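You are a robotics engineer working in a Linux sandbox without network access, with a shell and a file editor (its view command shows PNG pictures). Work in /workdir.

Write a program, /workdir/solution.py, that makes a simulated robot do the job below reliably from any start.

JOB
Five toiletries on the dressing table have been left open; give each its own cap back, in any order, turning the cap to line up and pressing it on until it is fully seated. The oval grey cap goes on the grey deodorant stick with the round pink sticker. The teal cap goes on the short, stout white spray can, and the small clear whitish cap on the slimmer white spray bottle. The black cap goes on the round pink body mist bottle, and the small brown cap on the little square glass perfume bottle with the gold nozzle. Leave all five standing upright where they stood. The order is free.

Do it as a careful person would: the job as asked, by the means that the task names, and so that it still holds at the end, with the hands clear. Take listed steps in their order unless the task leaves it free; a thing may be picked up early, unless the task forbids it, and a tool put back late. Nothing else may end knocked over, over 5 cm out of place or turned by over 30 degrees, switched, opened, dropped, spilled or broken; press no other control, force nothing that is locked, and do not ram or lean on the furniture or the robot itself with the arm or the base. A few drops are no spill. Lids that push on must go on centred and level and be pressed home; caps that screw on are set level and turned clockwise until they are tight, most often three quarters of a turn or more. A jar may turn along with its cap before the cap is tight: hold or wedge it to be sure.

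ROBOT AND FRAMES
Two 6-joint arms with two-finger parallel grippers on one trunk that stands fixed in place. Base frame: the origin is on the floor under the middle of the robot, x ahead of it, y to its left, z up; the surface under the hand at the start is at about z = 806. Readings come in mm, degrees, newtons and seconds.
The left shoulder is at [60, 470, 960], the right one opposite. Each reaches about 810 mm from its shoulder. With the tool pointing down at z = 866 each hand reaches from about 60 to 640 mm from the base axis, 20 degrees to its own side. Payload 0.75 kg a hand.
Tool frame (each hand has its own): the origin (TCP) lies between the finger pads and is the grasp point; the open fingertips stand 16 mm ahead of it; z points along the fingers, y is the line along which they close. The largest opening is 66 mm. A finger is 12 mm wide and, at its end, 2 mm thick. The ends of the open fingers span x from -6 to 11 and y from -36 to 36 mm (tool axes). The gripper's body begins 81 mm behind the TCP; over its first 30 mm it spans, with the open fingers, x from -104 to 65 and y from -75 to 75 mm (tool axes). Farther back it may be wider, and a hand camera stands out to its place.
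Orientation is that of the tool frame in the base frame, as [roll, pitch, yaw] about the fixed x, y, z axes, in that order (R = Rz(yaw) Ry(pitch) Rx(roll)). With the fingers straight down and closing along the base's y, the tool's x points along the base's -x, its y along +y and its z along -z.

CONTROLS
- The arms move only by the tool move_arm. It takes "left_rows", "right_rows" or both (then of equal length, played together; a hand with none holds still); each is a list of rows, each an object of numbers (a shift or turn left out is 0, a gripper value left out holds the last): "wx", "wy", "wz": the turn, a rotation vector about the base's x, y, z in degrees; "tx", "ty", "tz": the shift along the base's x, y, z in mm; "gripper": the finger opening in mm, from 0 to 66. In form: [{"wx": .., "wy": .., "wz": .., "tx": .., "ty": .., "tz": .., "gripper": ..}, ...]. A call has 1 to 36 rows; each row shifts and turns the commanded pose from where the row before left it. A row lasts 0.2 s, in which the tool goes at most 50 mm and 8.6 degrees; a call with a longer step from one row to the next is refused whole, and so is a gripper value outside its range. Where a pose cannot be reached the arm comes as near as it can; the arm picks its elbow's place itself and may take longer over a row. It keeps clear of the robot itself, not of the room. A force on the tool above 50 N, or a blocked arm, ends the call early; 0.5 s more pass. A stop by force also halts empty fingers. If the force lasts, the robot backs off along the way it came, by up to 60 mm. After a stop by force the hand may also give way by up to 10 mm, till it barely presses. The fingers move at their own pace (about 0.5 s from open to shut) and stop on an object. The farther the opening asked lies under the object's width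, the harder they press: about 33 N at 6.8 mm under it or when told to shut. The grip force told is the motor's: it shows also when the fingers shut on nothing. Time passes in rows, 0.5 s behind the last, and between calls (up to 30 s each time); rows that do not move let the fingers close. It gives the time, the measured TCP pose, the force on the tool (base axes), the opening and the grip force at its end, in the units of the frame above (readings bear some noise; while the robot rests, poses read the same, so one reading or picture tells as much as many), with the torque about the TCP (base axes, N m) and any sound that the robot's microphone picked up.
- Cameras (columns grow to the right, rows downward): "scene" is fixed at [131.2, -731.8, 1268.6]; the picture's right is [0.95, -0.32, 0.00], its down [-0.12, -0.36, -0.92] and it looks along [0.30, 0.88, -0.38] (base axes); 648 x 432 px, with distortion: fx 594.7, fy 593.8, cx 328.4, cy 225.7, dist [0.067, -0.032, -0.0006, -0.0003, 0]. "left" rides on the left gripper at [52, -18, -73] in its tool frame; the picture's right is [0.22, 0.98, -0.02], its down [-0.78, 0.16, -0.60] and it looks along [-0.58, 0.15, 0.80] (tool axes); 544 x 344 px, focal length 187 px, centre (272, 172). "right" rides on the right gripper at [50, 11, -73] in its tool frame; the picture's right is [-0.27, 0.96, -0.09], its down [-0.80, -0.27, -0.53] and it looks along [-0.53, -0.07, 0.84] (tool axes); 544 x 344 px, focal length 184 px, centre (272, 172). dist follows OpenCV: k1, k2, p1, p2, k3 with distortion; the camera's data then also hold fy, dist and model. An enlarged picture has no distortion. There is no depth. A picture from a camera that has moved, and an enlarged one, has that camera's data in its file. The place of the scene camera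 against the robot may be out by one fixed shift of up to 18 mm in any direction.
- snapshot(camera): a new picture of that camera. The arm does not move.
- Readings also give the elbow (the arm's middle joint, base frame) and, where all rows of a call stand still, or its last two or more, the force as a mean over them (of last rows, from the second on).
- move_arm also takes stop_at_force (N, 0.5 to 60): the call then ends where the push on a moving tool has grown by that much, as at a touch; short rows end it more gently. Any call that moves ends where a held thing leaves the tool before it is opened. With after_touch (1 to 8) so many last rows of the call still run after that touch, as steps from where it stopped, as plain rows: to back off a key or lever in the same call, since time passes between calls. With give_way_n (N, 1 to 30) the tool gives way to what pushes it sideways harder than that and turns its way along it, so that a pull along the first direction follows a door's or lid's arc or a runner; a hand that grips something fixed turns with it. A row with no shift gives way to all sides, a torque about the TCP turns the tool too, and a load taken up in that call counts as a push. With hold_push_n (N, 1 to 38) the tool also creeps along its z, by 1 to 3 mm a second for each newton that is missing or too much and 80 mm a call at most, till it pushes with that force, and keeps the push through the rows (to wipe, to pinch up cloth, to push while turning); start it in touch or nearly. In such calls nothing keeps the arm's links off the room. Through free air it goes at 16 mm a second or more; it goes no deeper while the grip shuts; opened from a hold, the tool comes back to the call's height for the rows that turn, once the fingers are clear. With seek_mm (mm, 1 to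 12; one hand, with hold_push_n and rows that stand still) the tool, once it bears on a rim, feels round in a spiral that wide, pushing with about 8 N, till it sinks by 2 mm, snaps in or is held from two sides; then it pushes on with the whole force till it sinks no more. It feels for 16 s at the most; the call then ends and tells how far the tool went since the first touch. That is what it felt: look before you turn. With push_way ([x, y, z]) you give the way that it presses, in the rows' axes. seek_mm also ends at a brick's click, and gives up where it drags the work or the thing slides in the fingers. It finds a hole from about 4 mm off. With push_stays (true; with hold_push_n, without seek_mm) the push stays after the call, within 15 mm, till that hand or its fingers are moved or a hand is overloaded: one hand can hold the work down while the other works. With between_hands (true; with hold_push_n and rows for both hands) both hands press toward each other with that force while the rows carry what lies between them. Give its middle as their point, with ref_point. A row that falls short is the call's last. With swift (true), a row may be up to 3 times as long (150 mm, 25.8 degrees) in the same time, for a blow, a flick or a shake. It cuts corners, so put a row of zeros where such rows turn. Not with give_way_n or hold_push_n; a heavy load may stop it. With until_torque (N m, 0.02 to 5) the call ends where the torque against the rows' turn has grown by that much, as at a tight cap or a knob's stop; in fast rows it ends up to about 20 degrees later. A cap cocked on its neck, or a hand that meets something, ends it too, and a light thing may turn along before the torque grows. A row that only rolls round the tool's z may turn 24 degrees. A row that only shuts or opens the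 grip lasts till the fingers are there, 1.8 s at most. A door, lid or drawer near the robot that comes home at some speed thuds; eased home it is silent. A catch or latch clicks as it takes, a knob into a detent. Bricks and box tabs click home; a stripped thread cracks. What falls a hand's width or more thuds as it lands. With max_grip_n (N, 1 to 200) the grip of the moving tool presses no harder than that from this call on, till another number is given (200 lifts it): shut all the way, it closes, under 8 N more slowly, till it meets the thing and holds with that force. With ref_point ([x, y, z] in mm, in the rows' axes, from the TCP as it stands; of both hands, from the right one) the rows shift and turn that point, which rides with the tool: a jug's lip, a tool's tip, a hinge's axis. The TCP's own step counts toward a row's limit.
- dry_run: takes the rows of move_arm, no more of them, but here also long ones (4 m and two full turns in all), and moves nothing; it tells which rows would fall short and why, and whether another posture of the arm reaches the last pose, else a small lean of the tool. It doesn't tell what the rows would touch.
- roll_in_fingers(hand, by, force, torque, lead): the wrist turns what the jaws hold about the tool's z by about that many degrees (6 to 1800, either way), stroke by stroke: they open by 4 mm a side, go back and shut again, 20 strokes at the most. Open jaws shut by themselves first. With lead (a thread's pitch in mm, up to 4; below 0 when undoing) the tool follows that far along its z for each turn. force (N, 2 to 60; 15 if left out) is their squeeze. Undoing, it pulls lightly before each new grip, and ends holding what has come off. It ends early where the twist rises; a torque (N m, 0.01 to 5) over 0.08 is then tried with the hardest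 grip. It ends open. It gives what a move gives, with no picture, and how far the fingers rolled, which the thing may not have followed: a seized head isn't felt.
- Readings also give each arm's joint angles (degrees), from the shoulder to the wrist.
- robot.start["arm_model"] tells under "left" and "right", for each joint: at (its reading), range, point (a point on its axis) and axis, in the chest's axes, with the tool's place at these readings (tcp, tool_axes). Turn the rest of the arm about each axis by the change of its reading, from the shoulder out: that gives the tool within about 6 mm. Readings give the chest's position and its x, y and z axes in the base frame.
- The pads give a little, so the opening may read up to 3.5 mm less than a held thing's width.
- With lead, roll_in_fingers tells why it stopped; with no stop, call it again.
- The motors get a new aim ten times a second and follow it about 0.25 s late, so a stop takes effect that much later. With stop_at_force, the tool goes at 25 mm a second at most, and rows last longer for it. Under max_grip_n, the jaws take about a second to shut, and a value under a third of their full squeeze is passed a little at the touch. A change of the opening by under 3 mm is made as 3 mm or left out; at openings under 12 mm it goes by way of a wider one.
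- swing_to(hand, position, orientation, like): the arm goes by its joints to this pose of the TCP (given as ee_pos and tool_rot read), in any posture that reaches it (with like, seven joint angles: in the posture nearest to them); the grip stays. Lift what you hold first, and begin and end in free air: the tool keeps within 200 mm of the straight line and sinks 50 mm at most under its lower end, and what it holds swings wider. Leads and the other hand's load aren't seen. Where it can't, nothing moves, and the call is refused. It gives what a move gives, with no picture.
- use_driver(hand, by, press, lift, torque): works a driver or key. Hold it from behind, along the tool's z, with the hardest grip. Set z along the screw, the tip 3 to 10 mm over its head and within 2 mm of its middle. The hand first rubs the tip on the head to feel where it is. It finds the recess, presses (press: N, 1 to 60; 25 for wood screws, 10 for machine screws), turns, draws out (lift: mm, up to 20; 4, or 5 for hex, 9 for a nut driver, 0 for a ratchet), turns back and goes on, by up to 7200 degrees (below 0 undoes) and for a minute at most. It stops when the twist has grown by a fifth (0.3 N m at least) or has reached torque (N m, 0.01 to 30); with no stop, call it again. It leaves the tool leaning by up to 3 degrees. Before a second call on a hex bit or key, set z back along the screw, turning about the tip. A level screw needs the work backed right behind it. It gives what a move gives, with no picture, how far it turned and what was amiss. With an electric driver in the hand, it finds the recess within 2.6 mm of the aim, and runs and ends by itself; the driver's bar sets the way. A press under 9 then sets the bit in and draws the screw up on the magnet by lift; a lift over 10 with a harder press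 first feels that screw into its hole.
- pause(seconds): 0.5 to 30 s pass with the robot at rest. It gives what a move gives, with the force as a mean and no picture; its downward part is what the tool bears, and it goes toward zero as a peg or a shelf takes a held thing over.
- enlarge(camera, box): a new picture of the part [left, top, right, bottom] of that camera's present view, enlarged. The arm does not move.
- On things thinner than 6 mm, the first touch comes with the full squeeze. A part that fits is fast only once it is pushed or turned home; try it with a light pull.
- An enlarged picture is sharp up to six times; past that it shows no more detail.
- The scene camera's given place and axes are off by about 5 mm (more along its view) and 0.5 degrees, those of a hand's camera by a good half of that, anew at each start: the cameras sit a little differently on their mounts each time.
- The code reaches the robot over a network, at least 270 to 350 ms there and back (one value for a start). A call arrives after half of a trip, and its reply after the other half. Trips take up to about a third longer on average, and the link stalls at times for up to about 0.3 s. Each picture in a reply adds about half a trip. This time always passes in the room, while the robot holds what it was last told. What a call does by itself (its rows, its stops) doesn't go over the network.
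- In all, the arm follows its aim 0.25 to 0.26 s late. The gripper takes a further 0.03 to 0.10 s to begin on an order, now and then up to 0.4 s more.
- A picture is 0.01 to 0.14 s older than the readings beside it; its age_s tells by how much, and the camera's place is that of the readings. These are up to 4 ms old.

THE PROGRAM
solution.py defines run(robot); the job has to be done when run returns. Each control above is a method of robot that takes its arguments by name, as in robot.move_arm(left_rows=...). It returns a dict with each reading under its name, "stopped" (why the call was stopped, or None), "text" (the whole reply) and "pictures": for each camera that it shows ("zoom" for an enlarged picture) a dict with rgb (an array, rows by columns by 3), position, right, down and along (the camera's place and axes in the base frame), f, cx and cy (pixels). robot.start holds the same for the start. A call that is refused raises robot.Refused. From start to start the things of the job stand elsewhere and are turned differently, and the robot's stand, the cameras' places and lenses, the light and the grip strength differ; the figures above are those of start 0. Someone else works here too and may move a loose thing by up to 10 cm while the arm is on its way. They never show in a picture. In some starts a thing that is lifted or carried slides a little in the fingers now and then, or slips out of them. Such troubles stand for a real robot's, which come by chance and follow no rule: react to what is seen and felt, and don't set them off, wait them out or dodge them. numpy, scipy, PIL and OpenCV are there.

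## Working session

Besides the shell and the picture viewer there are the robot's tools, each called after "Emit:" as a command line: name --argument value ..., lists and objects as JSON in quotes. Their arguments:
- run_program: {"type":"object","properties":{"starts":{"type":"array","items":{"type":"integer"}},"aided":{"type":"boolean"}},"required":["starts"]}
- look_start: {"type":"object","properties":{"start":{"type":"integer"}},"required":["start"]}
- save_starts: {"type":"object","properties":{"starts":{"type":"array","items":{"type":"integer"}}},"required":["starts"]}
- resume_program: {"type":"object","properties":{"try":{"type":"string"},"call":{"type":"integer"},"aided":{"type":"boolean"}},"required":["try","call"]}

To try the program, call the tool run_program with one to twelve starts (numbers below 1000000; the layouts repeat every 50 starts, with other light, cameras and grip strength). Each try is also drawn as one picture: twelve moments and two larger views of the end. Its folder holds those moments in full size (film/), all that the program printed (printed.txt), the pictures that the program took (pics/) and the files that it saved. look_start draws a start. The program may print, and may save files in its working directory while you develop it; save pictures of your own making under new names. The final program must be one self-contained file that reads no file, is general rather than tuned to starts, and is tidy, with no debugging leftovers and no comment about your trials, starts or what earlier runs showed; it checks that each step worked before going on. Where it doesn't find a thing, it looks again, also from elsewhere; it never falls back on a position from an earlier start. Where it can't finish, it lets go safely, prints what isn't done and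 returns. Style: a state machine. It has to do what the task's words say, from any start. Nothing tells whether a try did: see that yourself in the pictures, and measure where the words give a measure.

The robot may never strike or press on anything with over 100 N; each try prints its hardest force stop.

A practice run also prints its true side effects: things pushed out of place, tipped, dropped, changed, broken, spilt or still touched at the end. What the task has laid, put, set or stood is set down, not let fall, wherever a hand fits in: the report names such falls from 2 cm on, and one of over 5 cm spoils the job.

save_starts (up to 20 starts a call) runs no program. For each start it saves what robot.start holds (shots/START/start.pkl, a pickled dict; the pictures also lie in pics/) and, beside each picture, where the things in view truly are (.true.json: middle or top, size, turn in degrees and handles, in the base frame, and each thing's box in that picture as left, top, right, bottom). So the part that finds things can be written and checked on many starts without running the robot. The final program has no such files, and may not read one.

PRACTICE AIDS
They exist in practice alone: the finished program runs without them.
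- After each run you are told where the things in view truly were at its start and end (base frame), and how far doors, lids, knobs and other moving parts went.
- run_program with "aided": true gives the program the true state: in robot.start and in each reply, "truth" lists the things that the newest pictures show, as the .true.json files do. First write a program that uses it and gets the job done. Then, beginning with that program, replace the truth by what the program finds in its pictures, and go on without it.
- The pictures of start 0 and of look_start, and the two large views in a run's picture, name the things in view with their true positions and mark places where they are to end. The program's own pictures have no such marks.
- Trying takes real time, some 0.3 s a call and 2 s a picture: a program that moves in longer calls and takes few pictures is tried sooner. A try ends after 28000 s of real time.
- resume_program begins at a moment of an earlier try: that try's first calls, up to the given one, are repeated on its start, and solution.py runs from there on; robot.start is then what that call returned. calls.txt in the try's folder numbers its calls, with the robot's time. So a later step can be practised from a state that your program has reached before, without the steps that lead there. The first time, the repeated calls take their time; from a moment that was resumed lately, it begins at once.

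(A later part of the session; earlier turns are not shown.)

View /workdir/dev/m_scene.png

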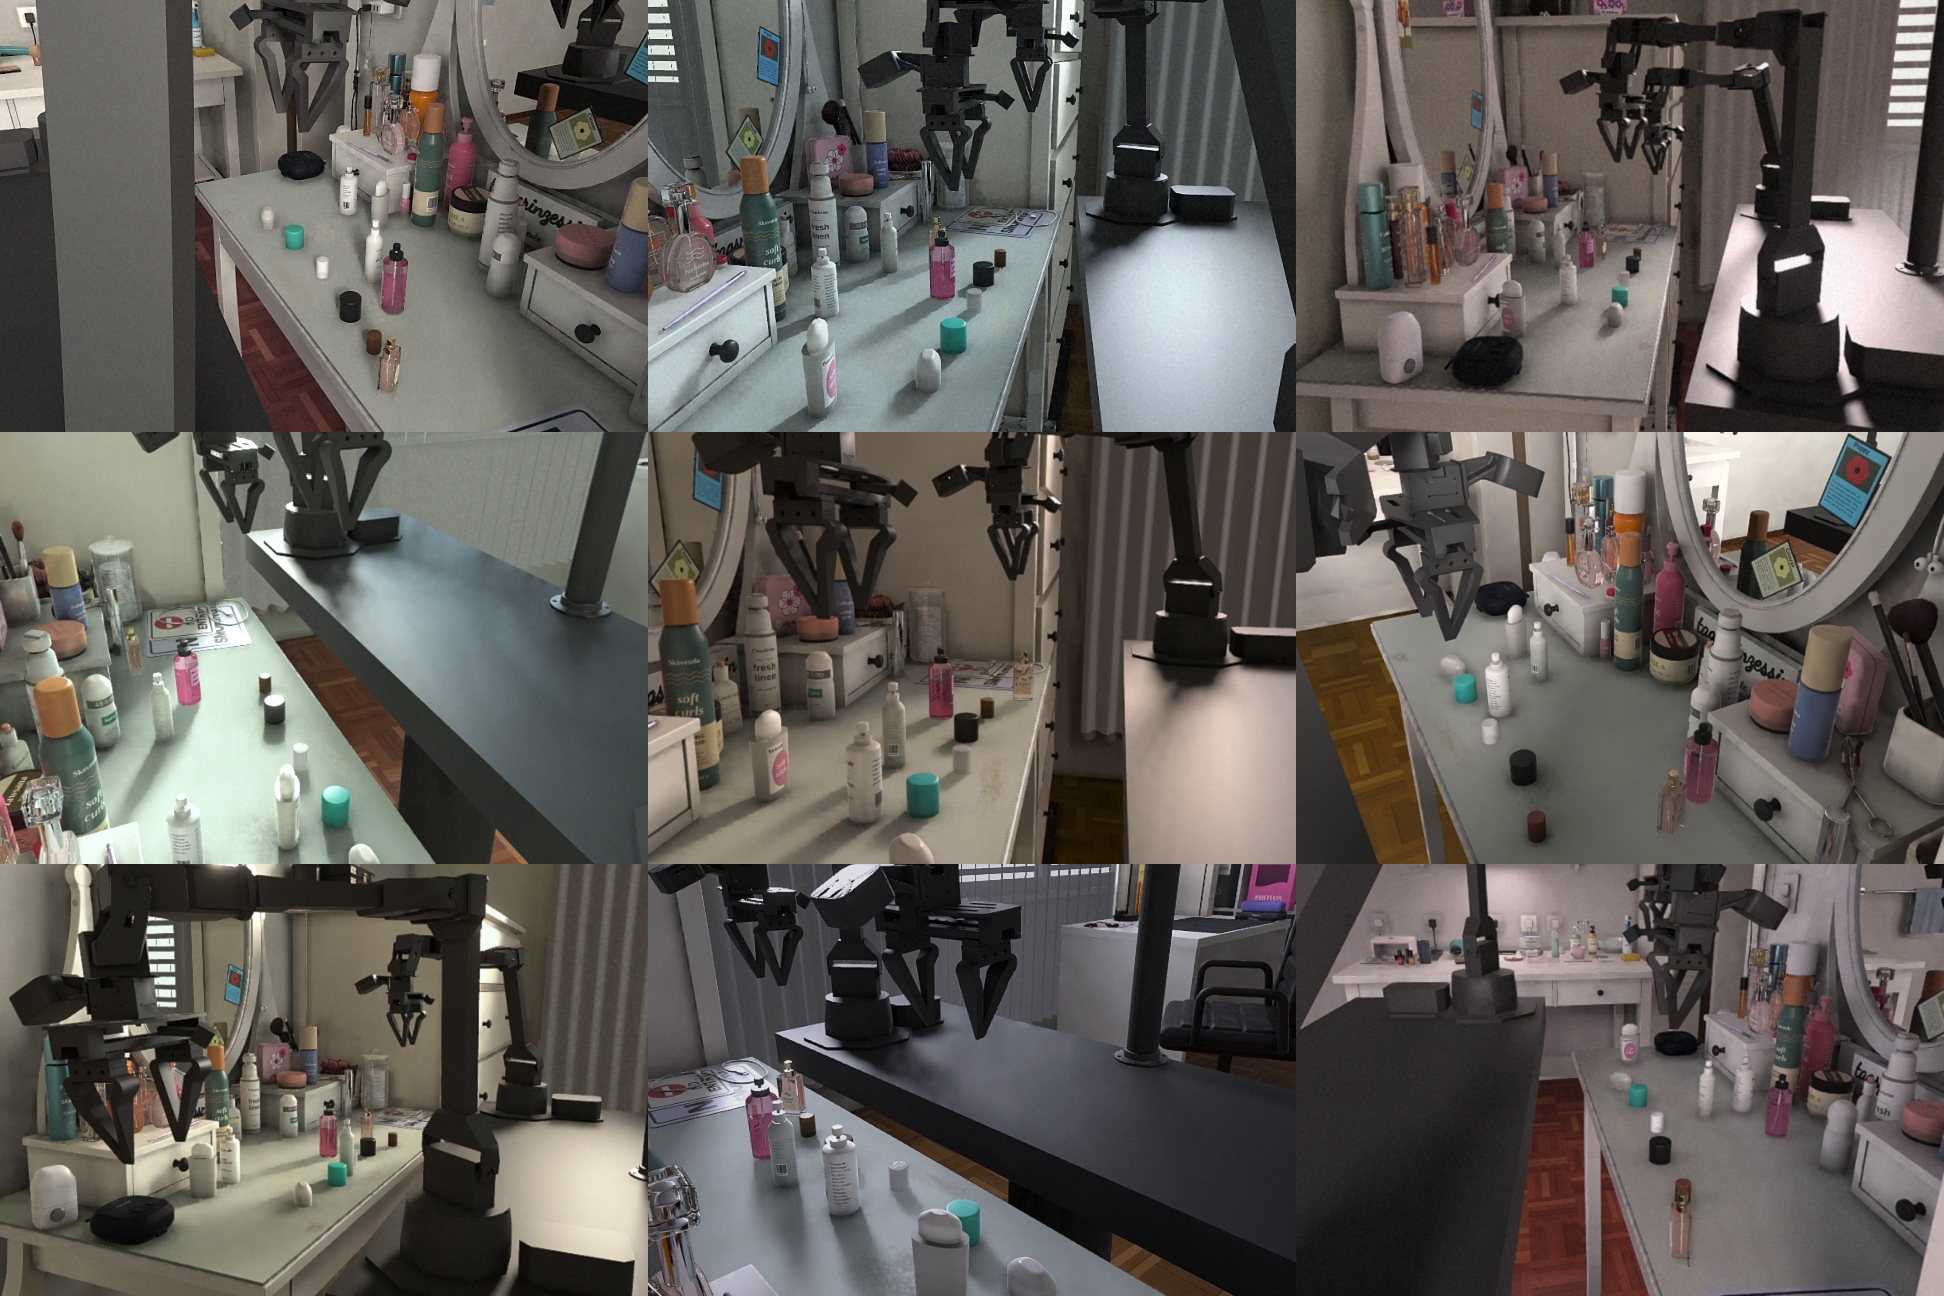

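View /workdir/dev/m_right.png

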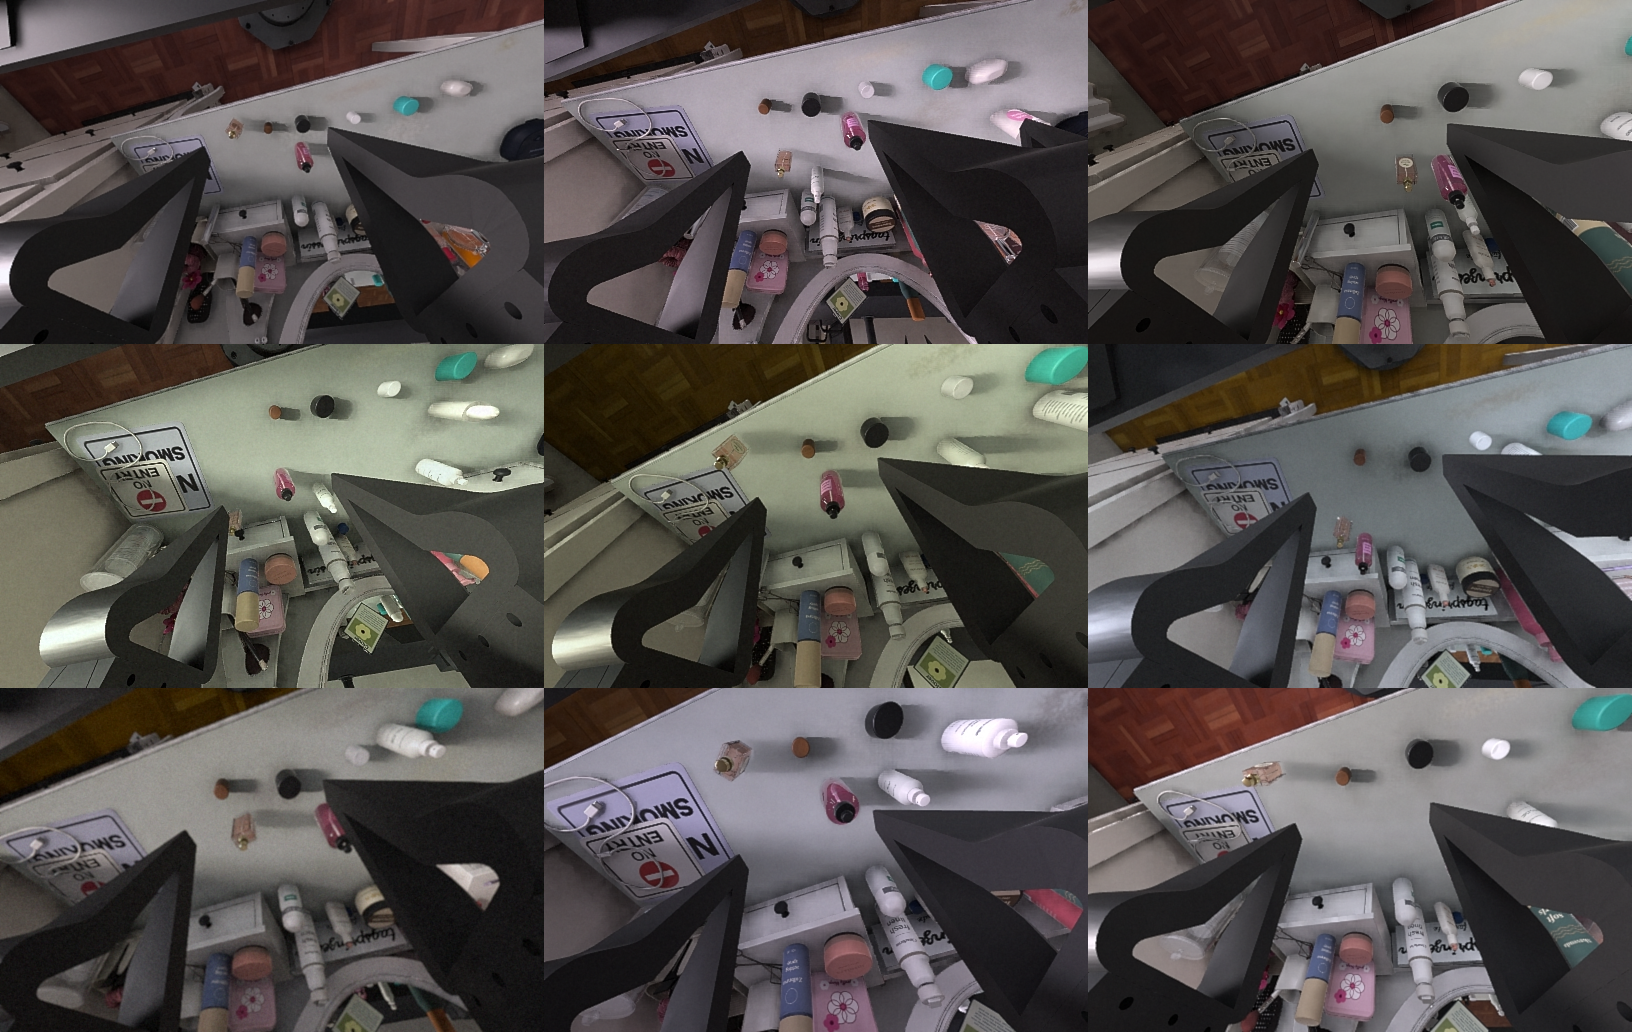

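```bash
cd /workdir; cat > solution.py <<'E'
import numpy as np, os, time, pickle, sys
def run(robot):
    print(os.getcwd(), [a for a in dir(robot) if not a.startswith('_')])
    T=robot.start['truth']
    print(type(T), str(T)[:1500])
    r=robot.snapshot(camera='scene')
    print(r.keys()); print(r['text'])
    T=r['truth']
    th=T['things'] if isinstance(T,dict) and 'things' in T else T
    print(str(th)[:600])
    p=r['pictures']['scene']
    for t in th:
        if 'size' not in t: continue
        if not any(k in t['name'] for k in ('stick','dry sh','small face','pink body','square')): continue
        d=np.array(t['centre'])+[0,0,0 if 'cap' in t['name'] else 10]-p['position']
        z=d@p['along']; u=p['cx']+p['f']*(d@p['right'])/z; v=p['cy']+p['f']*(d@p['down'])/z
        h=p['f']*(t['size'][2]/2+22)/z
        t0=time.time()
        try:
            e=robot.enlarge(camera='scene',box=[u-h,v-h,u+h,v+h])
        except robot.Refused as ex:
            print('refused',ex); continue
        q=e['pictures']['zoom']
        print(t['name'],[u-h,v-h,u+h,v+h],{a:(b if a!='rgb' else b.shape) for a,b in q.items()},time.time()-t0)
    print(e['text'], e.keys())
    for box in ([0,0,544,344],[100,0,444,344],[200,100,300,150],[200,100,220,120],[200,100,250,250]):
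        t0=time.time()
        e=robot.enlarge(camera='right',box=box)
        q=e['pictures']['zoom']
        print(box,{a:(b if a!='rgb' else b.shape) for a,b in q.items()},time.time()-t0)
    q=robot.start['pictures']['right']
    print({a:(b if a!='rgb' else b.shape) for a,b in q.items()})
    t0=time.time()
    r=robot.move_arm(right_rows=[dict(tz=10)])
    print(r['text'],r.keys(),r['pictures'].keys(),time.time()-t0)
    print(robot.dry_run(right_rows=[dict(tx=500)]))
E
```

```text
(no output)
```

Emit:
run_program --starts '[5]' --aided true

```text
start 5: the program ran to its end; ended at 8 s after 17 calls; force stops 0; side effects: none; picture: runs/004_start5/film.png
truly, at the start (base frame, mm): deodorant stick middle [555.0, 173.0, 835.0], turned -86.0 degrees; dry shampoo can middle [434.0, 196.0, 831.0], turned 124.0 degrees; small face mist middle [453.0, 66.0, 834.0], turned 58.0 degrees; pink body mist middle [453.0, -131.0, 836.0], turned -74.0 degrees; square perfume bottle middle [343.0, -257.0, 823.0], turned -165.0 degrees; dry shampoo can spray button middle [434.0, 196.0, 884.0], slid to -0.0 (shut 0.0, open 4.0); pink body mist spray button middle [453.0, -131.0, 893.0], slid to -0.0 (shut 0.0, open 4.0); square perfume bottle spray button middle [343.0, -257.0, 868.0], slid to -0.0 (shut 0.0, open 4.0); deodorant stick cap middle [352.0, 284.0, 804.0], turned -45.0 degrees; square perfume bottle cap middle [383.0, -148.0, 802.0], turned -86.0 degrees; round perfume bottle cap middle [646.0, 312.0, 1003.0], turned -82.0 degrees; pink body mist cap middle [390.0, -46.0, 804.0], turned -70.0 degrees; dry shampoo can cap middle [381.0, 170.0, 806.0], turned -62.0 degrees; lilac liner brush middle [607.0, 330.0, 894.0], turned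 -171.0 degrees; small face mist spray button middle [453.0, 66.0, 890.0], slid to -0.0 (shut 0.0, open 4.0); round perfume bottle middle [646.0, 312.0, 942.0], turned -82.0 degrees
truly, at the end (base frame, mm): deodorant stick middle [555.0, 173.0, 835.0], turned -86.0 degrees; dry shampoo can middle [434.0, 196.0, 831.0], turned 124.0 degrees; small face mist middle [453.0, 66.0, 834.0], turned 58.0 degrees; pink body mist middle [453.0, -131.0, 836.0], turned -74.0 degrees; square perfume bottle middle [343.0, -257.0, 823.0], turned -165.0 degrees; dry shampoo can spray button middle [434.0, 196.0, 884.0], slid to -0.0 (shut 0.0, open 4.0); pink body mist spray button middle [453.0, -131.0, 893.0], slid to -0.0 (shut 0.0, open 4.0); square perfume bottle spray button middle [343.0, -257.0, 868.0], slid to -0.0 (shut 0.0, open 4.0); deodorant stick cap middle [352.0, 284.0, 804.0], turned -45.0 degrees; round perfume bottle cap middle [646.0, 312.0, 1003.0], turned -82.0 degrees; square perfume bottle cap middle [383.0, -148.0, 802.0], turned -86.0 degrees; dry shampoo can cap middle [381.0, 170.0, 806.0], turned -62.0 degrees; lilac liner brush middle [607.0, 330.0, 894.0], turned -171.0 degrees; pink body mist cap middle [390.0, -46.0, 804.0], turned -70.0 degrees; small face mist spray button middle [453.0, 66.0, 890.0], slid to -0.0 (shut 0.0, open 4.0); round perfume bottle middle [646.0, 312.0, 942.0], turned -82.0 degrees
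truly, parts that move: dry shampoo can spray button slides from 0 (shut) to 4 (open) mm: -0 at the start, -0 to -0 on the way, -0 at the end; pink body mist spray button slides from 0 (shut) to 4 (open) mm: -0 at the start, -0 to -0 on the way, -0 at the end; square perfume bottle spray button slides from 0 (shut) to 4 (open) mm: -0 at the start, -0 to -0 on the way, -0 at the end; small face mist spray button slides from 0 (shut) to 4 (open) mm: -0 at the start, -0 to -0 on the way, -0 at the end
ear posture reaches the last pose from here)', 'truth': [{'name': 'deodorant stick', 'centre': [555.0, 173.0, 835.0], 'size': [51.0, 30.0, 96.0], 'yaw': -86.0, 'tilt': 0, 'foot_top_z': [787.0, 883.0]}, {'name': 'dry shampoo can', 'centre': [434.0, 196.0, 831.0], 'size': [34.0, 34.0, 87.0], 'yaw': 124.0, 'tilt': 0, 'foot_top_z': [787.0, 875.0]}, {'name': 'small face mist', 'centre': [453.0, 66.0, 834.0], 'size': [28.0, 28.0, 93.0], 'yaw': 58.0, 'tilt': 0, 'foot_top_z': [787.0, 881.0]}, {'name': 'pink body mist', 'centre': [453.0, -131.0, 836.0], 'size': [38.0, 38.0, 97.0], 'yaw': -74.0, 'tilt': 0, 'foot_top_z': [787.0, 885.0]}, {'name': 'square perfume bottle', 'centre': [343.0, -257.0, 823.0], 'size': [33.0, 22.0, 72.0], 'yaw': -165.0, 'tilt': 0, 'foot_top_z': [787.0, 860.0]}, {'name': 'dry shampoo can spray button', 'centre': [434.0, 196.0, 884.0], 'moves': 'slides', 'axis': [0.0, 0.0, -1.0], 'now': -0.0, 'shut_open': [0.0, 4.0]}, {'name': 'pink body mist spray button', 'centre': [453.0, -131.0, 893.0], 'moves': 'slides', 'axis': [0.0, 0.0, -1.0], 'now': -0.0, 'shut_open': [0.0, 4.0]}, {'name': 'square perfume bottle spray button', 'centre': [343.0, -257.0, 868.0], 'moves': 'slides', 'axis': [0.0, 0.0, -1.0], 'now': -0.0, 'shut_open': [0.0, 4.0]}, {'name': 'deodorant stick cap',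 'centre': [352.0, 284.0, 804.0], 'size': [51.0, 30.0, 33.0], 'yaw': -45.0, 'tilt': 0, 'foot_top_z': [787.0, 821.0]}, {'name': 'round perfume bottle cap', 'centre': [646.0, 312.0, 1003.0], 'size': [30.0, 26.0, 23.0], 'yaw': -82.0, 'tilt': 0, 'foot_top_z': [992.0, 1015.0]}, {'name': 'square perfume bottle cap', 'centre': [383.0, -148.0, 802.0], 'size': [22.0, 22.0, 29.0], 'yaw': -86.0, 'tilt': 0, 'foot_top_z': [787.0, 817.0]}, {'name': 'dry shampoo can cap', 'centre': [381.0, 170.0, 806.0], 'size': [34.0, 34.0, 36.0], 'yaw': -62.0, 'tilt': 0, 'foot_top_z': [787.0, 824.0]}, {'name': 'lilac liner brush', 'centre': [607.0, 330.0, 894.0], 'size': [6.0, 6.0, 161.0], 'yaw': -171.0, 'tilt': 90, 'foot_top_z': [891.0, 898.0]}, {'name': 'pink body mist cap', 'centre': [390.0, -46.0, 804.0], 'size': [35.0, 35.0, 34.0], 'yaw': -70.0, 'tilt': 0, 'foot_top_z': [787.0, 821.0]}, {'name': 'small face mist spray button', 'centre': [453.0, 66.0, 890.0], 'moves': 'slides', 'axis': [0.0, 0.0, -1.0], 'now': -0.0, 'shut_open': [0.0, 4.0]}, {'name': 'round perfume bottle', 'centre': [646.0, 312.0, 942.0], 'size': [74.0, 22.0, 102.0], 'yaw': -82.0, 'tilt': 0, 'foot_top_z': [892.0, 993.0]}], 'pictures': {}}
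```

```bash
cd /workdir; cut -c1-700 runs/004_start5/printed.txt; cat runs/004_start5/calls.txt | cut -c1-200; ls runs/004_start5 runs/004_start5/pics; df -h /workdir
```

```text
/workdir/runs/004_start5 ['Refused', 'start']
<class 'list'> [{'name': 'deodorant stick', 'centre': [555.0, 173.0, 835.0], 'size': [51.0, 30.0, 96.0], 'yaw': -86.0, 'tilt': 0, 'foot_top_z': [787.0, 883.0]}, {'name': 'dry shampoo can', 'centre': [434.0, 196.0, 831.0], 'size': [34.0, 34.0, 87.0], 'yaw': 124.0, 'tilt': 0, 'foot_top_z': [787.0, 875.0]}, {'name': 'small face mist', 'centre': [453.0, 66.0, 834.0], 'size': [28.0, 28.0, 93.0], 'yaw': 58.0, 'tilt': 0, 'foot_top_z': [787.0, 881.0]}, {'name': 'pink body mist', 'centre': [453.0, -131.0, 836.0], 'size': [38.0, 38.0, 97.0], 'yaw': -74.0, 'tilt': 0, 'foot_top_z': [787.0, 885.0]}, {'name': 'square perfume bottle', 'centre': [343.0, -257.0, 823.0], 'size': [33.0, 22.0, 72.0], 'yaw': -16
dict_keys(['stopped', 'text', 'taken', 'truth', 'pictures'])
taken
[{'name': 'deodorant stick', 'centre': [555.0, 173.0, 835.0], 'size': [51.0, 30.0, 96.0], 'yaw': -86.0, 'tilt': 0, 'foot_top_z': [787.0, 883.0]}, {'name': 'dry shampoo can', 'centre': [434.0, 196.0, 831.0], 'size': [34.0, 34.0, 87.0], 'yaw': 124.0, 'tilt': 0, 'foot_top_z': [787.0, 875.0]}, {'name': 'small face mist', 'centre': [453.0, 66.0, 834.0], 'size': [28.0, 28.0, 93.0], 'yaw': 58.0, 'tilt': 0, 'foot_top_z': [787.0, 881.0]}, {'name': 'pink body mist', 'centre': [453.0, -131.0, 836.0], 'size': [38.0, 38.0, 97.0], 'yaw': -74.0, 'tilt': 0, 'foot_top_z': [787.0, 885.0]}, {'name': 'square perf
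deodorant stick [np.float64(61.95543685979817), np.float64(251.74632992178758), np.float64(186.82322801752122), np.float64(376.6141210795106)] {'position': array([ 190.6,  709.5, 1082.4]), 'right': array([-0.9676, -0.2526,  0.    ]), 'down': array([-0.0525,  0.201 , -0.9782]), 'along': array([ 0.2471, -0.9465, -0.2077]), 'f': 2038.3, 'cx': 996.9, 'cy': -109.0, 'age_s': 0.066, 'rgb': (436, 648, 3)} 0.8595249652862549
dry shampoo can [np.float64(152.1862326092538), np.float64(273.1941919754682), np.float64(278.98792140009834), np.float64(399.9958807663127)] {'position': array([ 190.6,  709.5, 1082.4]), 'right': array([-0.9676, -0.2526,  0.    ]), 'down': array([-0.0525,  0.201 , -0.9782]), 'along': array([ 0.2471, -0.9465, -0.2077]), 'f': 2007.0, 'cx': 676.8, 'cy': -182.2, 'age_s': 0.04, 'rgb': (436, 648, 3)} 0.6886124610900879
small face mist [np.float64(190.46060644061524), np.float64(237.5206993135055), np.float64(299.7685927685328), np.float64(346.8286856414231)] {'position': array([ 190.6,  709.5, 1082.4]), 'right': array([-0.9676, -0.2526,  0.    ]), 'down': array([-0.0525,  0.201 , -0.9782]), 'along': array([ 0.2471, -0.9465, -0.2077]), 'f': 2317.1, 'cx': 614.9, 'cy': -68.7, 'age_s': 0.071, 'rgb': (436, 648, 3)} 0.6305851936340332
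pink body mist [np.float64(246.86299037254088), np.float64(206.35664869694756), np.float64(336.3491416701001), np.float64(295.8427999945068)] {'position': array([ 190.6,  709.5, 1082.4]), 'right': array([-0.9676, -0.2526,  0.    ]), 'down': array([-0.0525,  0.201 , -0.9782]), 'along': array([ 0.2471, -0.9465, -0.2077]), 'f': 2824.3, 'cx': 452.8, 'cy': 67.9, 'age_s': 0.045, 'rgb': (436, 648, 3)} 0.6716744899749756
square perfume bottle [np.float64(340.2291023734144), np.float64(210.92892213554615), np.float64(406.90090255254694), np.float64(277.6007223146787)] {'position': array([ 190.6,  709.5, 1082.4]), 'right': array([-0.9676, -0.2526,  0.    ]), 'down': array([-0.0525,  0.201 , -0.9782]), 'along': array([ 0.2471, -0.9465, -0.2077]), 'f': 3781.7, 'cx': -39.2, 'cy': 61.5, 'age_s': 0.076, 'rgb': (436, 648, 3)} 0.6637530326843262
refused 470.3899578625965 is not a number from 0 to 432
square perfume bottle cap [np.float64(314.1861589768975), np.float64(255.11099006592374), np.float64(360.11528076148096), np.float64(301.04011185050723)] {'position': array([ 190.6,  709.5, 1082.4]), 'right': array([-0.9676, -0.2526,  0.    ]), 'down': array([-0.0525,  0.201 , -0.9782]), 'along': array([ 0.2471, -0.9465, -0.2077]), 'f': 5499.9, 'cx': 141.4, 'cy': -330.8, 'age_s': 0.063, 'rgb': (436, 648, 3)} 0.8006422519683838
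pink body mist cap [np.float64(289.1460856278527), np.float64(270.14962181037197), np.float64(343.9051526535974), np.float64(324.90868883611654)] {'position': array([ 190.6,  709.5, 1082.4]), 'right': array([-0.9676, -0.2526,  0.    ]), 'down': array([-0.0525,  0.201 , -0.9782]), 'along': array([ 0.2471, -0.9465, -0.2077]), 'f': 4623.8, 'cx': 335.8, 'cy': -398.4, 'age_s': 0.058, 'rgb': (436, 648, 3)} 0.661362886428833
dry shampoo can cap [np.float64(235.46503605544962), np.float64(325.3429657167056), np.float64(310.53662646422805), np.float64(400.414556125484)] {'position': array([ 190.6,  709.5, 1082.4]), 'right': array([-0.9676, -0.2526,  0.    ]), 'down': array([-0.0525,  0.201 , -0.9782]), 'along': array([ 0.2471, -0.9465, -0.2077]), 'f': 3403.8, 'cx': 587.8, 'cy': -615.5, 'age_s': 0.042, 'rgb': (436, 648, 3)} 0.6041076183319092
5.90 times; it has an f, cx and cy of its own dict_keys(['stopped', 'text', '5.90 times; it has an f, cx and cy of its own', 'truth', 'pictures'])
[0, 0, 544, 344] {'position': array([ 285.3,  -92.1, 1095.5]), 'right': array([0.3243, 0.9459, 0.008 ]), 'down': array([ 0.7241, -0.2536,  0.6415]), 'along': array([ 0.6088, -0.2022, -0.7671]), 'f': 181.9, 'cx': 272.0, 'cy': 172.0, 'age_s': 0.041, 'rgb': (344, 544, 3)} 0.514148473739624
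[100, 0, 444, 344] {'position': array([ 285.3,  -92.1, 1095.5]), 'right': array([0.3243, 0.9459, 0.008 ]), 'down': array([ 0.7241, -0.2536,  0.6415]), 'along': array([ 0.6088, -0.2022, -0.7671]), 'f': 181.9, 'cx': 272.0, 'cy': 172.0, 'age_s': 0.038, 'rgb': (344, 544, 3)} 0.5236408710479736
[200, 100, 300, 150] {'position': array([ 285.3,  -92.1, 1095.5]), 'right': array([0.3243, 0.9459, 0.008 ]), 'down': array([ 0.7241, -0.2536,  0.6415]), 'along': array([ 0.6088, -0.2022, -0.7671]), 'f': 989.6, 'cx': 391.7, 'cy': 427.7, 'age_s': 0.046, 'rgb': (344, 544, 3)} 0.5605309009552002
[200, 100, 220, 120] {'position': array([ 285.3,  -92.1, 1095.5]), 'right': array([0.3243, 0.9459, 0.008 ]), 'down': array([ 0.7241, -0.2536,  0.6415]), 'along': array([ 0.6088, -0.2022, -0.7671]), 'f': 2910.5, 'cx': 1264.0, 'cy': 1164.0, 'age_s': 0.02, 'rgb': (344, 544, 3)} 0.6468589305877686
[200, 100, 250, 250] {'position': array([ 285.3,  -92.1, 1095.5]), 'right': array([0.3243, 0.9459, 0.008 ]), 'down': array([ 0.7241, -0.2536,  0.6415]), 'along': array([ 0.6088, -0.2022, -0.7671]), 'f': 417.2, 'cx': 379.8, 'cy': 165.1, 'age_s': 0.037, 'rgb': (344, 544, 3)} 0.5773365497589111
{'position': array([ 285.5,  -92.4, 1095.4]), 'right': array([0.3246, 0.9458, 0.0068]), 'down': array([ 0.7232, -0.2527,  0.6428]), 'along': array([ 0.6096, -0.2038, -0.7661]), 'f': 181.9, 'cx': 272.0, 'cy': 172.0, 'age_s': 0.046, 'rgb': (344, 544, 3)}
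clock: 7.3
left_ee_pos: [415.6, 266.8, 1025.5]
left_tool_rot: [179.6, -0.6, 180.0]
left_force: [7.6, -3.7, 4.9]
left_moment: [0.2, 0.35, 0.02]
left_grip_width: 65.9
left_grip_force: 0.1
left_joint angles: [29.8, 10.4, 0.0, 83.2, 0.0, 87.1, 29.7]
left_elbow: [158.0, 413.8, 1243.9]
right_ee_pos: [334.2, -113.9, 1030.4]
right_tool_rot: [-179.1, -0.9, -179.9]
right_force: [-6.5, -9.8, -8.2]
right_moment: [0.18, -0.25, 0.0]
right_grip_width: 65.9
right_grip_force: 0.1
right_joint angles: [52.3, 19.0, 0.0, 69.9, 0.2, 92.4, 52.2]
right_elbow: [154.0, -348.0, 1224.1]
right joints allow a turn about the tool's z of: [120.0, -220.0]
chest position: [-0.1, -0.0, 959.9]
chest axes: [[1.0, 0.0, 0.0], [0.0, 1.0, 0.0], [0.0, 0.0, 1.0]] dict_keys(['stopped', 'text', 'clock', 'left_ee_pos', 'left_tool_rot', 'left_force', 'left_moment', 'left_grip_width', 'left_grip_force', 'left_joint angles', 'left_elbow', 'right_ee_pos', 'right_tool_rot', 'right_force', 'right_moment', 'right_grip_width', 'right_grip_force', 'right_joint angles', 'right_elbow', "right joints allow a turn about the tool's z of", 'chest position', 'chest axes', 'truth', 'pictures']) dict_keys([]) 0.8163425922393799
{'stopped': None, 'text': 'right hand would fall short: row 1 (row 1: the arm is stretched; short by 373.0 mm and 0.0 degrees; no clear posture reaches the last pose from here)', 'right hand would fall short': 'row 1 (row 1: the arm is stretched; short by 373.0 mm and 0.0 degrees; no clear posture reaches the last pose from here)', 'truth': [{'name': 'deodorant stick', 'centre': [555.0, 173.0, 835.0], 'size': [51.0, 30.0, 96.0], 'yaw': -86.0, 'tilt': 0, 'foot_top_z': [787.0, 883.0]}, {'name': 'dry shampoo can', 'centre': [434.0, 196.0, 831.0], 'size': [34.0, 34.0, 87.0], 'yaw': 124.0, 'tilt': 0, 'foot_top_z':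 [787.0, 875.0]}, {'name': 'small face mist', 'centre': [453.0, 66.0, 834.0], 'size'
1 0.2 s snapshot
2 0.6 s enlarge
3 1.1 s enlarge
4 1.5 s enlarge
5 1.9 s enlarge
6 2.4 s enlarge
7 3.1 s enlarge
8 3.5 s enlarge
9 4.0 s enlarge
10 4.4 s enlarge
11 4.8 s enlarge
12 5.3 s enlarge
13 5.7 s enlarge
14 6.2 s enlarge
15 7.3 s move_arm
16 7.6 s dry_run
runs/004_start5:
calls.txt
film
film.png
pics
printed.txt
solution.py

runs/004_start5/pics:
000_left.json
000_left.png
000_right.json
000_right.png
000_scene.json
000_scene.png
001_scene.json
001_scene.png
002_zoom.json
002_zoom.png
003_zoom.json
003_zoom.png
004_zoom.json
004_zoom.png
005_zoom.json
005_zoom.png
006_zoom.json
006_zoom.png
007_zoom.json
007_zoom.png
008_zoom.json
008_zoom.png
009_zoom.json
009_zoom.png
010_zoom.json
010_zoom.png
011_zoom.json
011_zoom.png
012_zoom.json
012_zoom.png
014_zoom.json
014_zoom.png
015_zoom.json
015_zoom.png
Filesystem      Size  Used Avail Use% Mounted on
/dev/vda        252G  1.5G   80G   2% /
```

```bash
cd /workdir; cat > dev/mont.py <<'E'
import sys
from PIL import Image, ImageDraw
def mont(files,out,cols=3,scale=1.0,crop=None):
    ims=[Image.open(f).convert('RGB') for f in files]
    if crop: ims=[im.crop(crop) for im in ims]
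    w=max(im.size[0] for im in ims);h=max(im.size[1] for im in ims)
    rows=(len(ims)+cols-1)//cols
    M=Image.new('RGB',(w*cols,h*rows))
    for i,im in enumerate(ims):
        M.paste(im,(i%cols*w,i//cols*h))
        ImageDraw.Draw(M).text((i%cols*w+3,i//cols*h+3),files[i].split('/')[-1],fill=(255,255,0))
    if scale!=1: M=M.resize((int(M.size[0]*scale),int(M.size[1]*scale)),Image.LANCZOS)
    M.save(out)
if __name__=='__main__':
    mont(sys.argv[3:],'/workdir/dev/m.png',int(sys.argv[1]),float(sys.argv[2]))
E
python3 -c "
import sys; sys.path.insert(0,'dev')
from mont import *
mont([f'runs/004_start5/pics/00{i}_zoom.png' for i in range(2,10)],'dev/m.png',4,1,(124,0,524,436))"
```

```text
(no output)
```

View /workdir/dev/m.png

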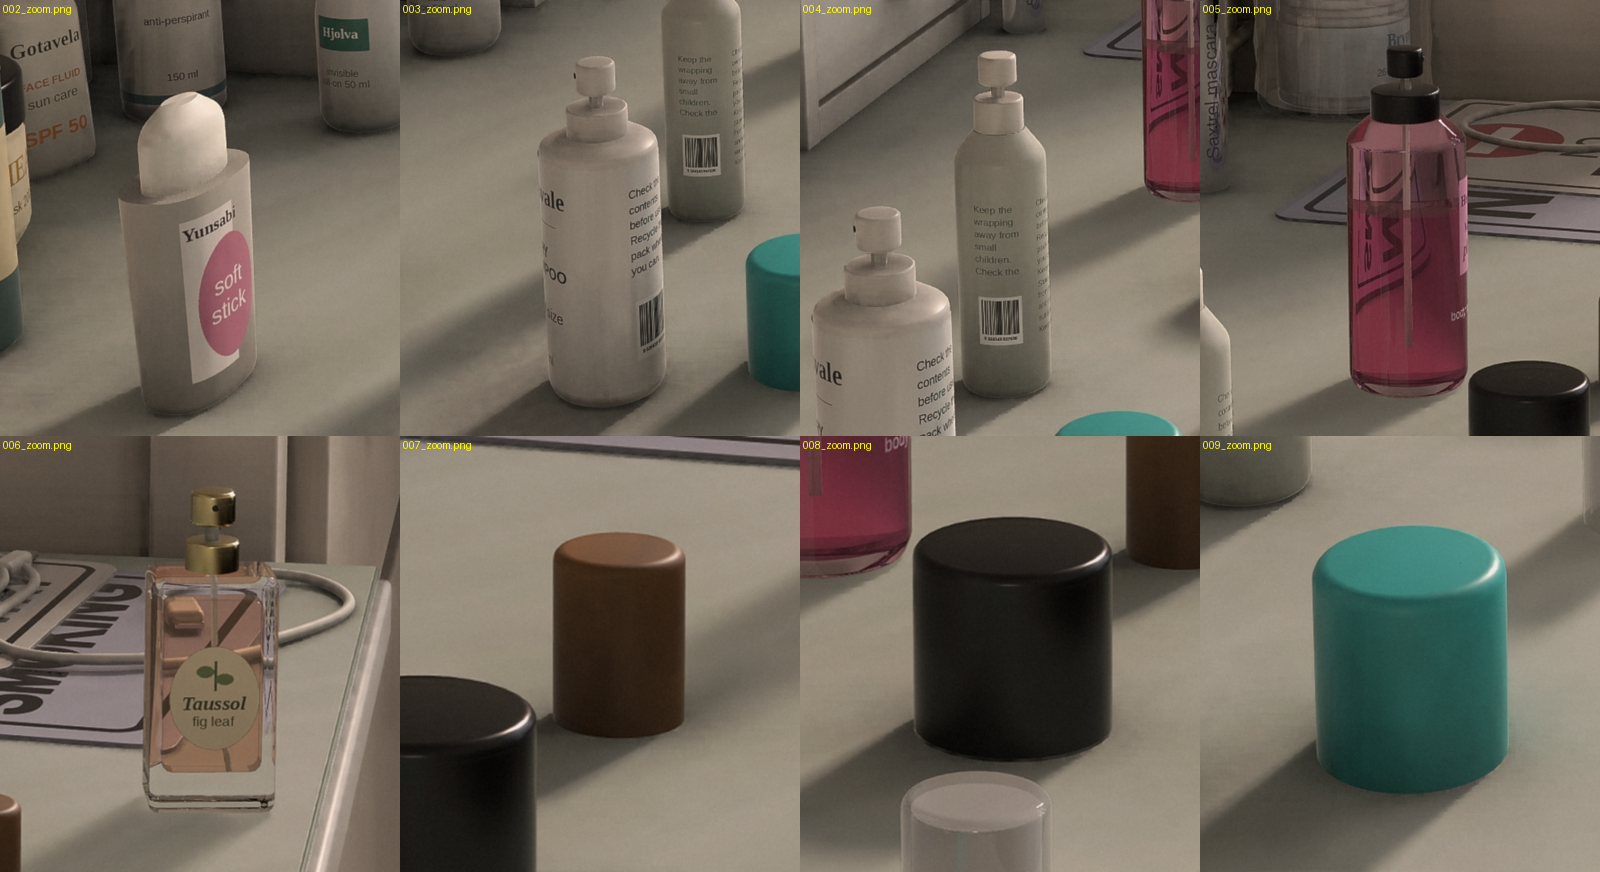

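```bash
cd /workdir; cat > dev/rec.py <<'E'
import pickle, numpy as np, cv2, os
class Rec:
    """Wraps the robot, logs every call."""
    def __init__(s,robot):
        s.r=robot; s.start=robot.start; s.Refused=robot.Refused
        s.f=open('log.pkl','wb'); s.n=0
        s.dump('start',{},robot.start); s.truth=robot.start.get('truth')
    def dump(s,name,kw,r):
        r=dict(r); ps={}
        for c,p in r.get('pictures',{}).items():
            p=dict(p); p['png']=cv2.imencode('.png',p.pop('rgb'))[1]; ps[c]=p
        r['pictures']=ps
        pickle.dump((name,kw,r),s.f); s.f.flush()
    def note(s,**kw):
        pickle.dump(('note',kw,{}),s.f); s.f.flush()
    def __getattr__(s,name):
        fn=getattr(s.r,name)
        def call(**kw):
            r=fn(**kw); s.n+=1; s.dump(name,kw,r)
            if 'truth' in r: s.truth=r['truth']
            return r
        return call
def load(path):
    out=[]
    with open(os.path.join(path,'log.pkl'),'rb') as f:
        while True:
            try: e=pickle.load(f)
            except EOFError: break
            for p in e[2].get('pictures',{}).values():
                p['rgb']=cv2.imdecode(p.pop('png'),1)
            out.append(e)
    return out
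E
cat > solution.py <<'E'
import numpy as np, sys
sys.path.insert(0,'/workdir/dev')
from rec import Rec
np.set_printoptions(precision=1,suppress=True,linewidth=200)
def run(robot):
    robot=Rec(robot)
    cmd=np.array(robot.start['right_ee_pos'])
    def mv(rows,**kw):
        nonlocal cmd
        r=robot.move_arm(right_rows=rows,**kw)
        d=np.sum([[q.get('tx',0),q.get('ty',0),q.get('tz',0)] for q in rows],0)
        cmd=cmd+d
        print(len(rows),d,np.array(r['right_ee_pos']),'err',np.array(r['right_ee_pos'])-cmd,r['right_tool_rot'],r['right_force'],r['right_joint angles'],r['stopped'])
    mv([dict(tx=20,tz=-10)]*4)
    mv([dict(tx=0)])
    mv([dict(tx=0)]*5)
    for ax in ('tx','ty','tz'):
        for s in (2,)*6+(-2,)*10+(2,)*4:
            mv([{ax:s}])
    print('dither')
    for k in range(3):
        mv([dict(tx=10)])
        rows=[];last=np.zeros(3)
        for a in (12,-10,8,-7,6,-5,4,-3,2,-1,0):
            p=np.array([a,a,a]);d=p-last;last=p
            rows.append(dict(tx=float(d[0]),ty=float(d[1]),tz=float(d[2])))
        mv(rows)
    for ax in ('wx','wy','wz'):
        for s in (1,)*4+(-1,)*8+(1,)*4:
            mv([{ax:s}])
E
```

```text
(no output)
```

Emit:
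run_program --starts '[5]'

```text
start 5: the program ran to its end; ended at 126 s after 117 calls; force stops 0; side effects: none; picture: runs/005_start5/film.png
truly, at the start (base frame, mm): deodorant stick middle [555.0, 173.0, 835.0], turned -86.0 degrees; dry shampoo can middle [434.0, 196.0, 831.0], turned 124.0 degrees; small face mist middle [453.0, 66.0, 834.0], turned 58.0 degrees; pink body mist middle [453.0, -131.0, 836.0], turned -74.0 degrees; square perfume bottle middle [343.0, -257.0, 823.0], turned -165.0 degrees; dry shampoo can spray button middle [434.0, 196.0, 884.0], slid to -0.0 (shut 0.0, open 4.0); pink body mist spray button middle [453.0, -131.0, 893.0], slid to -0.0 (shut 0.0, open 4.0); square perfume bottle spray button middle [343.0, -257.0, 868.0], slid to -0.0 (shut 0.0, open 4.0); deodorant stick cap middle [352.0, 284.0, 804.0], turned -45.0 degrees; square perfume bottle cap middle [383.0, -148.0, 802.0], turned -86.0 degrees; round perfume bottle cap middle [646.0, 312.0, 1003.0], turned -82.0 degrees; pink body mist cap middle [390.0, -46.0, 804.0], turned -70.0 degrees; dry shampoo can cap middle [381.0, 170.0, 806.0], turned -62.0 degrees; lilac liner brush middle [607.0, 330.0, 894.0], turned -171.0 degrees; small face mist spray button middle [453.0, 66.0, 890.0], slid to -0.0 (shut 0.0, open 4.0); round perfume bottle middle [646.0, 312.0, 942.0], turned -82.0 degrees
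truly, at the end (base frame, mm): deodorant stick middle [555.0, 173.0, 835.0], turned -86.0 degrees; dry shampoo can middle [434.0, 196.0, 831.0], turned 124.0 degrees; small face mist middle [453.0, 66.0, 834.0], turned 58.0 degrees; pink body mist middle [453.0, -131.0, 836.0], turned -74.0 degrees; square perfume bottle middle [343.0, -257.0, 823.0], turned -165.0 degrees; pink body mist spray button middle [453.0, -131.0, 893.0], slid to -0.0 (shut 0.0, open 4.0); dry shampoo can spray button middle [434.0, 196.0, 884.0], slid to -0.0 (shut 0.0, open 4.0); square perfume bottle cap middle [383.0, -148.0, 802.0], turned -86.0 degrees; pink body mist cap middle [390.0, -46.0, 804.0], turned -70.0 degrees; small face mist spray button middle [453.0, 66.0, 890.0], slid to -0.0 (shut 0.0, open 4.0); square perfume bottle spray button middle [343.0, -257.0, 868.0], slid to -0.0 (shut 0.0, open 4.0); roll-on cap middle [633.0, -81.0, 873.0], turned 179.0 degrees; deodorant stick cap middle [352.0, 284.0, 804.0], turned -45.0 degrees; round perfume bottle cap middle [646.0, 312.0, 1003.0], turned -82.0 degrees; dry shampoo can cap middle [381.0, 170.0, 806.0], turned -62.0 degrees; lilac liner brush middle [607.0, 330.0, 894.0], turned -171.0 degrees
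truly, parts that move: dry shampoo can spray button slides from 0 (shut) to 4 (open) mm: -0 at the start, -0 to -0 on the way, -0 at the end; pink body mist spray button slides from 0 (shut) to 4 (open) mm: -0 at the start, -0 to -0 on the way, -0 at the end; square perfume bottle spray button slides from 0 (shut) to 4 (open) mm: -0 at the start, -0 to -0 on the way, -0 at the end; small face mist spray button slides from 0 (shut) to 4 (open) mm: -0 at the start, -0 to -0 on the way, -0 at the end
3, 180.0] [-15.2, -13.7, -7.1] [43.3, 36.1, 0.0, 51.4, -0.8, 92.9, 43.2] None
1 [0 0 0] [ 442.  -112.8  987.9] err [-3.7  0.3  3. ] [-179.6, -0.1, -179.9] [-21.3, -18.5, -8.1] [43.2, 36.2, 0.0, 49.9, -0.2, 94.3, 43.0] None
1 [0 0 0] [ 442.5 -113.3  987.9] err [-3.2 -0.2  3. ] [-179.5, -0.4, -178.9] [-20.9, -18.4, -8.4] [43.0, 36.5, 0.0, 49.4, -0.1, 94.9, 41.9] None
1 [0 0 0] [ 442.8 -113.2  987.5] err [-2.9 -0.1  2.6] [-179.5, -0.4, -178.0] [-5.0, -3.5, 0.8] [43.0, 36.5, 0.0, 49.3, -0.1, 94.9, 41.0] None
1 [0 0 0] [ 442.8 -113.2  987.5] err [-2.9 -0.1  2.6] [-179.5, -0.4, -177.1] [-3.9, -4.0, 1.5] [43.0, 36.5, 0.0, 49.3, -0.1, 94.8, 40.1] None
1 [0 0 0] [ 442.8 -113.2  987.5] err [-2.9 -0.1  2.6] [-179.5, -0.4, -176.2] [-4.8, -4.3, 0.4] [43.0, 36.5, 0.0, 49.3, -0.1, 94.8, 39.1] None
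1 [0 0 0] [ 443.1 -112.5  987.8] err [-2.6  0.6  2.9] [-179.7, -0.3, -176.5] [-8.8, -8.0, -2.0] [43.0, 36.5, 0.0, 49.3, 0.0, 94.6, 39.4] None
1 [0 0 0] [ 443.4 -111.9  987.4] err [-2.3  1.2  2.5] [-179.9, -0.3, -177.6] [-3.6, -2.1, 1.0] [43.0, 36.5, 0.0, 49.4, 0.1, 94.4, 40.6] None
1 [0 0 0] [ 443.9 -112.2  986.9] err [-1.8  0.9  2. ] [180.0, -0.3, -178.3] [6.5, 7.0, 6.0] [42.9, 36.5, 0.0, 49.5, 0.2, 94.3, 41.2] None
1 [0 0 0] [ 443.2 -113.4  986.9] err [-2.5 -0.3  2. ] [-179.5, -0.5, -179.7] [-7.9, -6.9, -1.2] [42.9, 36.6, 0.0, 49.4, 0.1, 94.8, 42.5] None
1 [0 0 0] [ 443.3 -113.3  986.9] err [-2.4 -0.2  2. ] [-179.6, -0.5, 179.4] [-11.5, -9.9, -5.3] [42.9, 36.6, 0.0, 49.4, 0.1, 94.7, 43.5] None
1 [0 0 0] [ 443.3 -113.3  986.9] err [-2.4 -0.2  2. ] [-179.6, -0.5, 178.6] [-11.8, -10.0, -4.4] [42.9, 36.6, 0.0, 49.4, 0.1, 94.7, 44.3] None
1 [0 0 0] [ 443.3 -113.3  986.9] err [-2.4 -0.2  2. ] [-179.6, -0.5, 177.4] [-10.9, -10.2, -3.8] [42.9, 36.6, 0.0, 49.4, 0.1, 94.7, 45.5] None
1 [0 0 0] [ 443.3 -113.3  986.9] err [-2.4 -0.2  2. ] [-179.5, -0.5, 176.4] [-12.0, -10.0, -3.9] [42.9, 36.6, 0.0, 49.4, 0.1, 94.7, 46.5] None
1 [0 0 0] [ 443.3 -113.3  986.9] err [-2.4 -0.2  2. ] [-179.5, -0.5, 176.8] [-11.7, -9.5, -3.5] [42.9, 36.6, 0.0, 49.4, 0.1, 94.7, 46.1] None
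1 [0 0 0] [ 443.3 -113.3  986.9] err [-2.4 -0.2  2. ] [-179.6, -0.5, 178.0] [-11.3, -10.4, -3.1] [42.9, 36.6, 0.0, 49.4, 0.1, 94.7, 44.8] None
1 [0 0 0] [ 443.2 -113.4  986.9] err [-2.5 -0.3  2. ] [-179.5, -0.5, 179.0] [-19.2, -16.2, -7.9] [42.9, 36.6, 0.0, 49.4, 0.1, 94.8, 43.9] None
1 [0 0 0] [ 443.1 -113.5  986.9] err [-2.6 -0.4  2. ] [-179.5, -0.6, -180.0] [-19.2, -16.2, -7.1] [42.9, 36.6, 0.0, 49.4, 0.1, 94.8, 42.9] None
```

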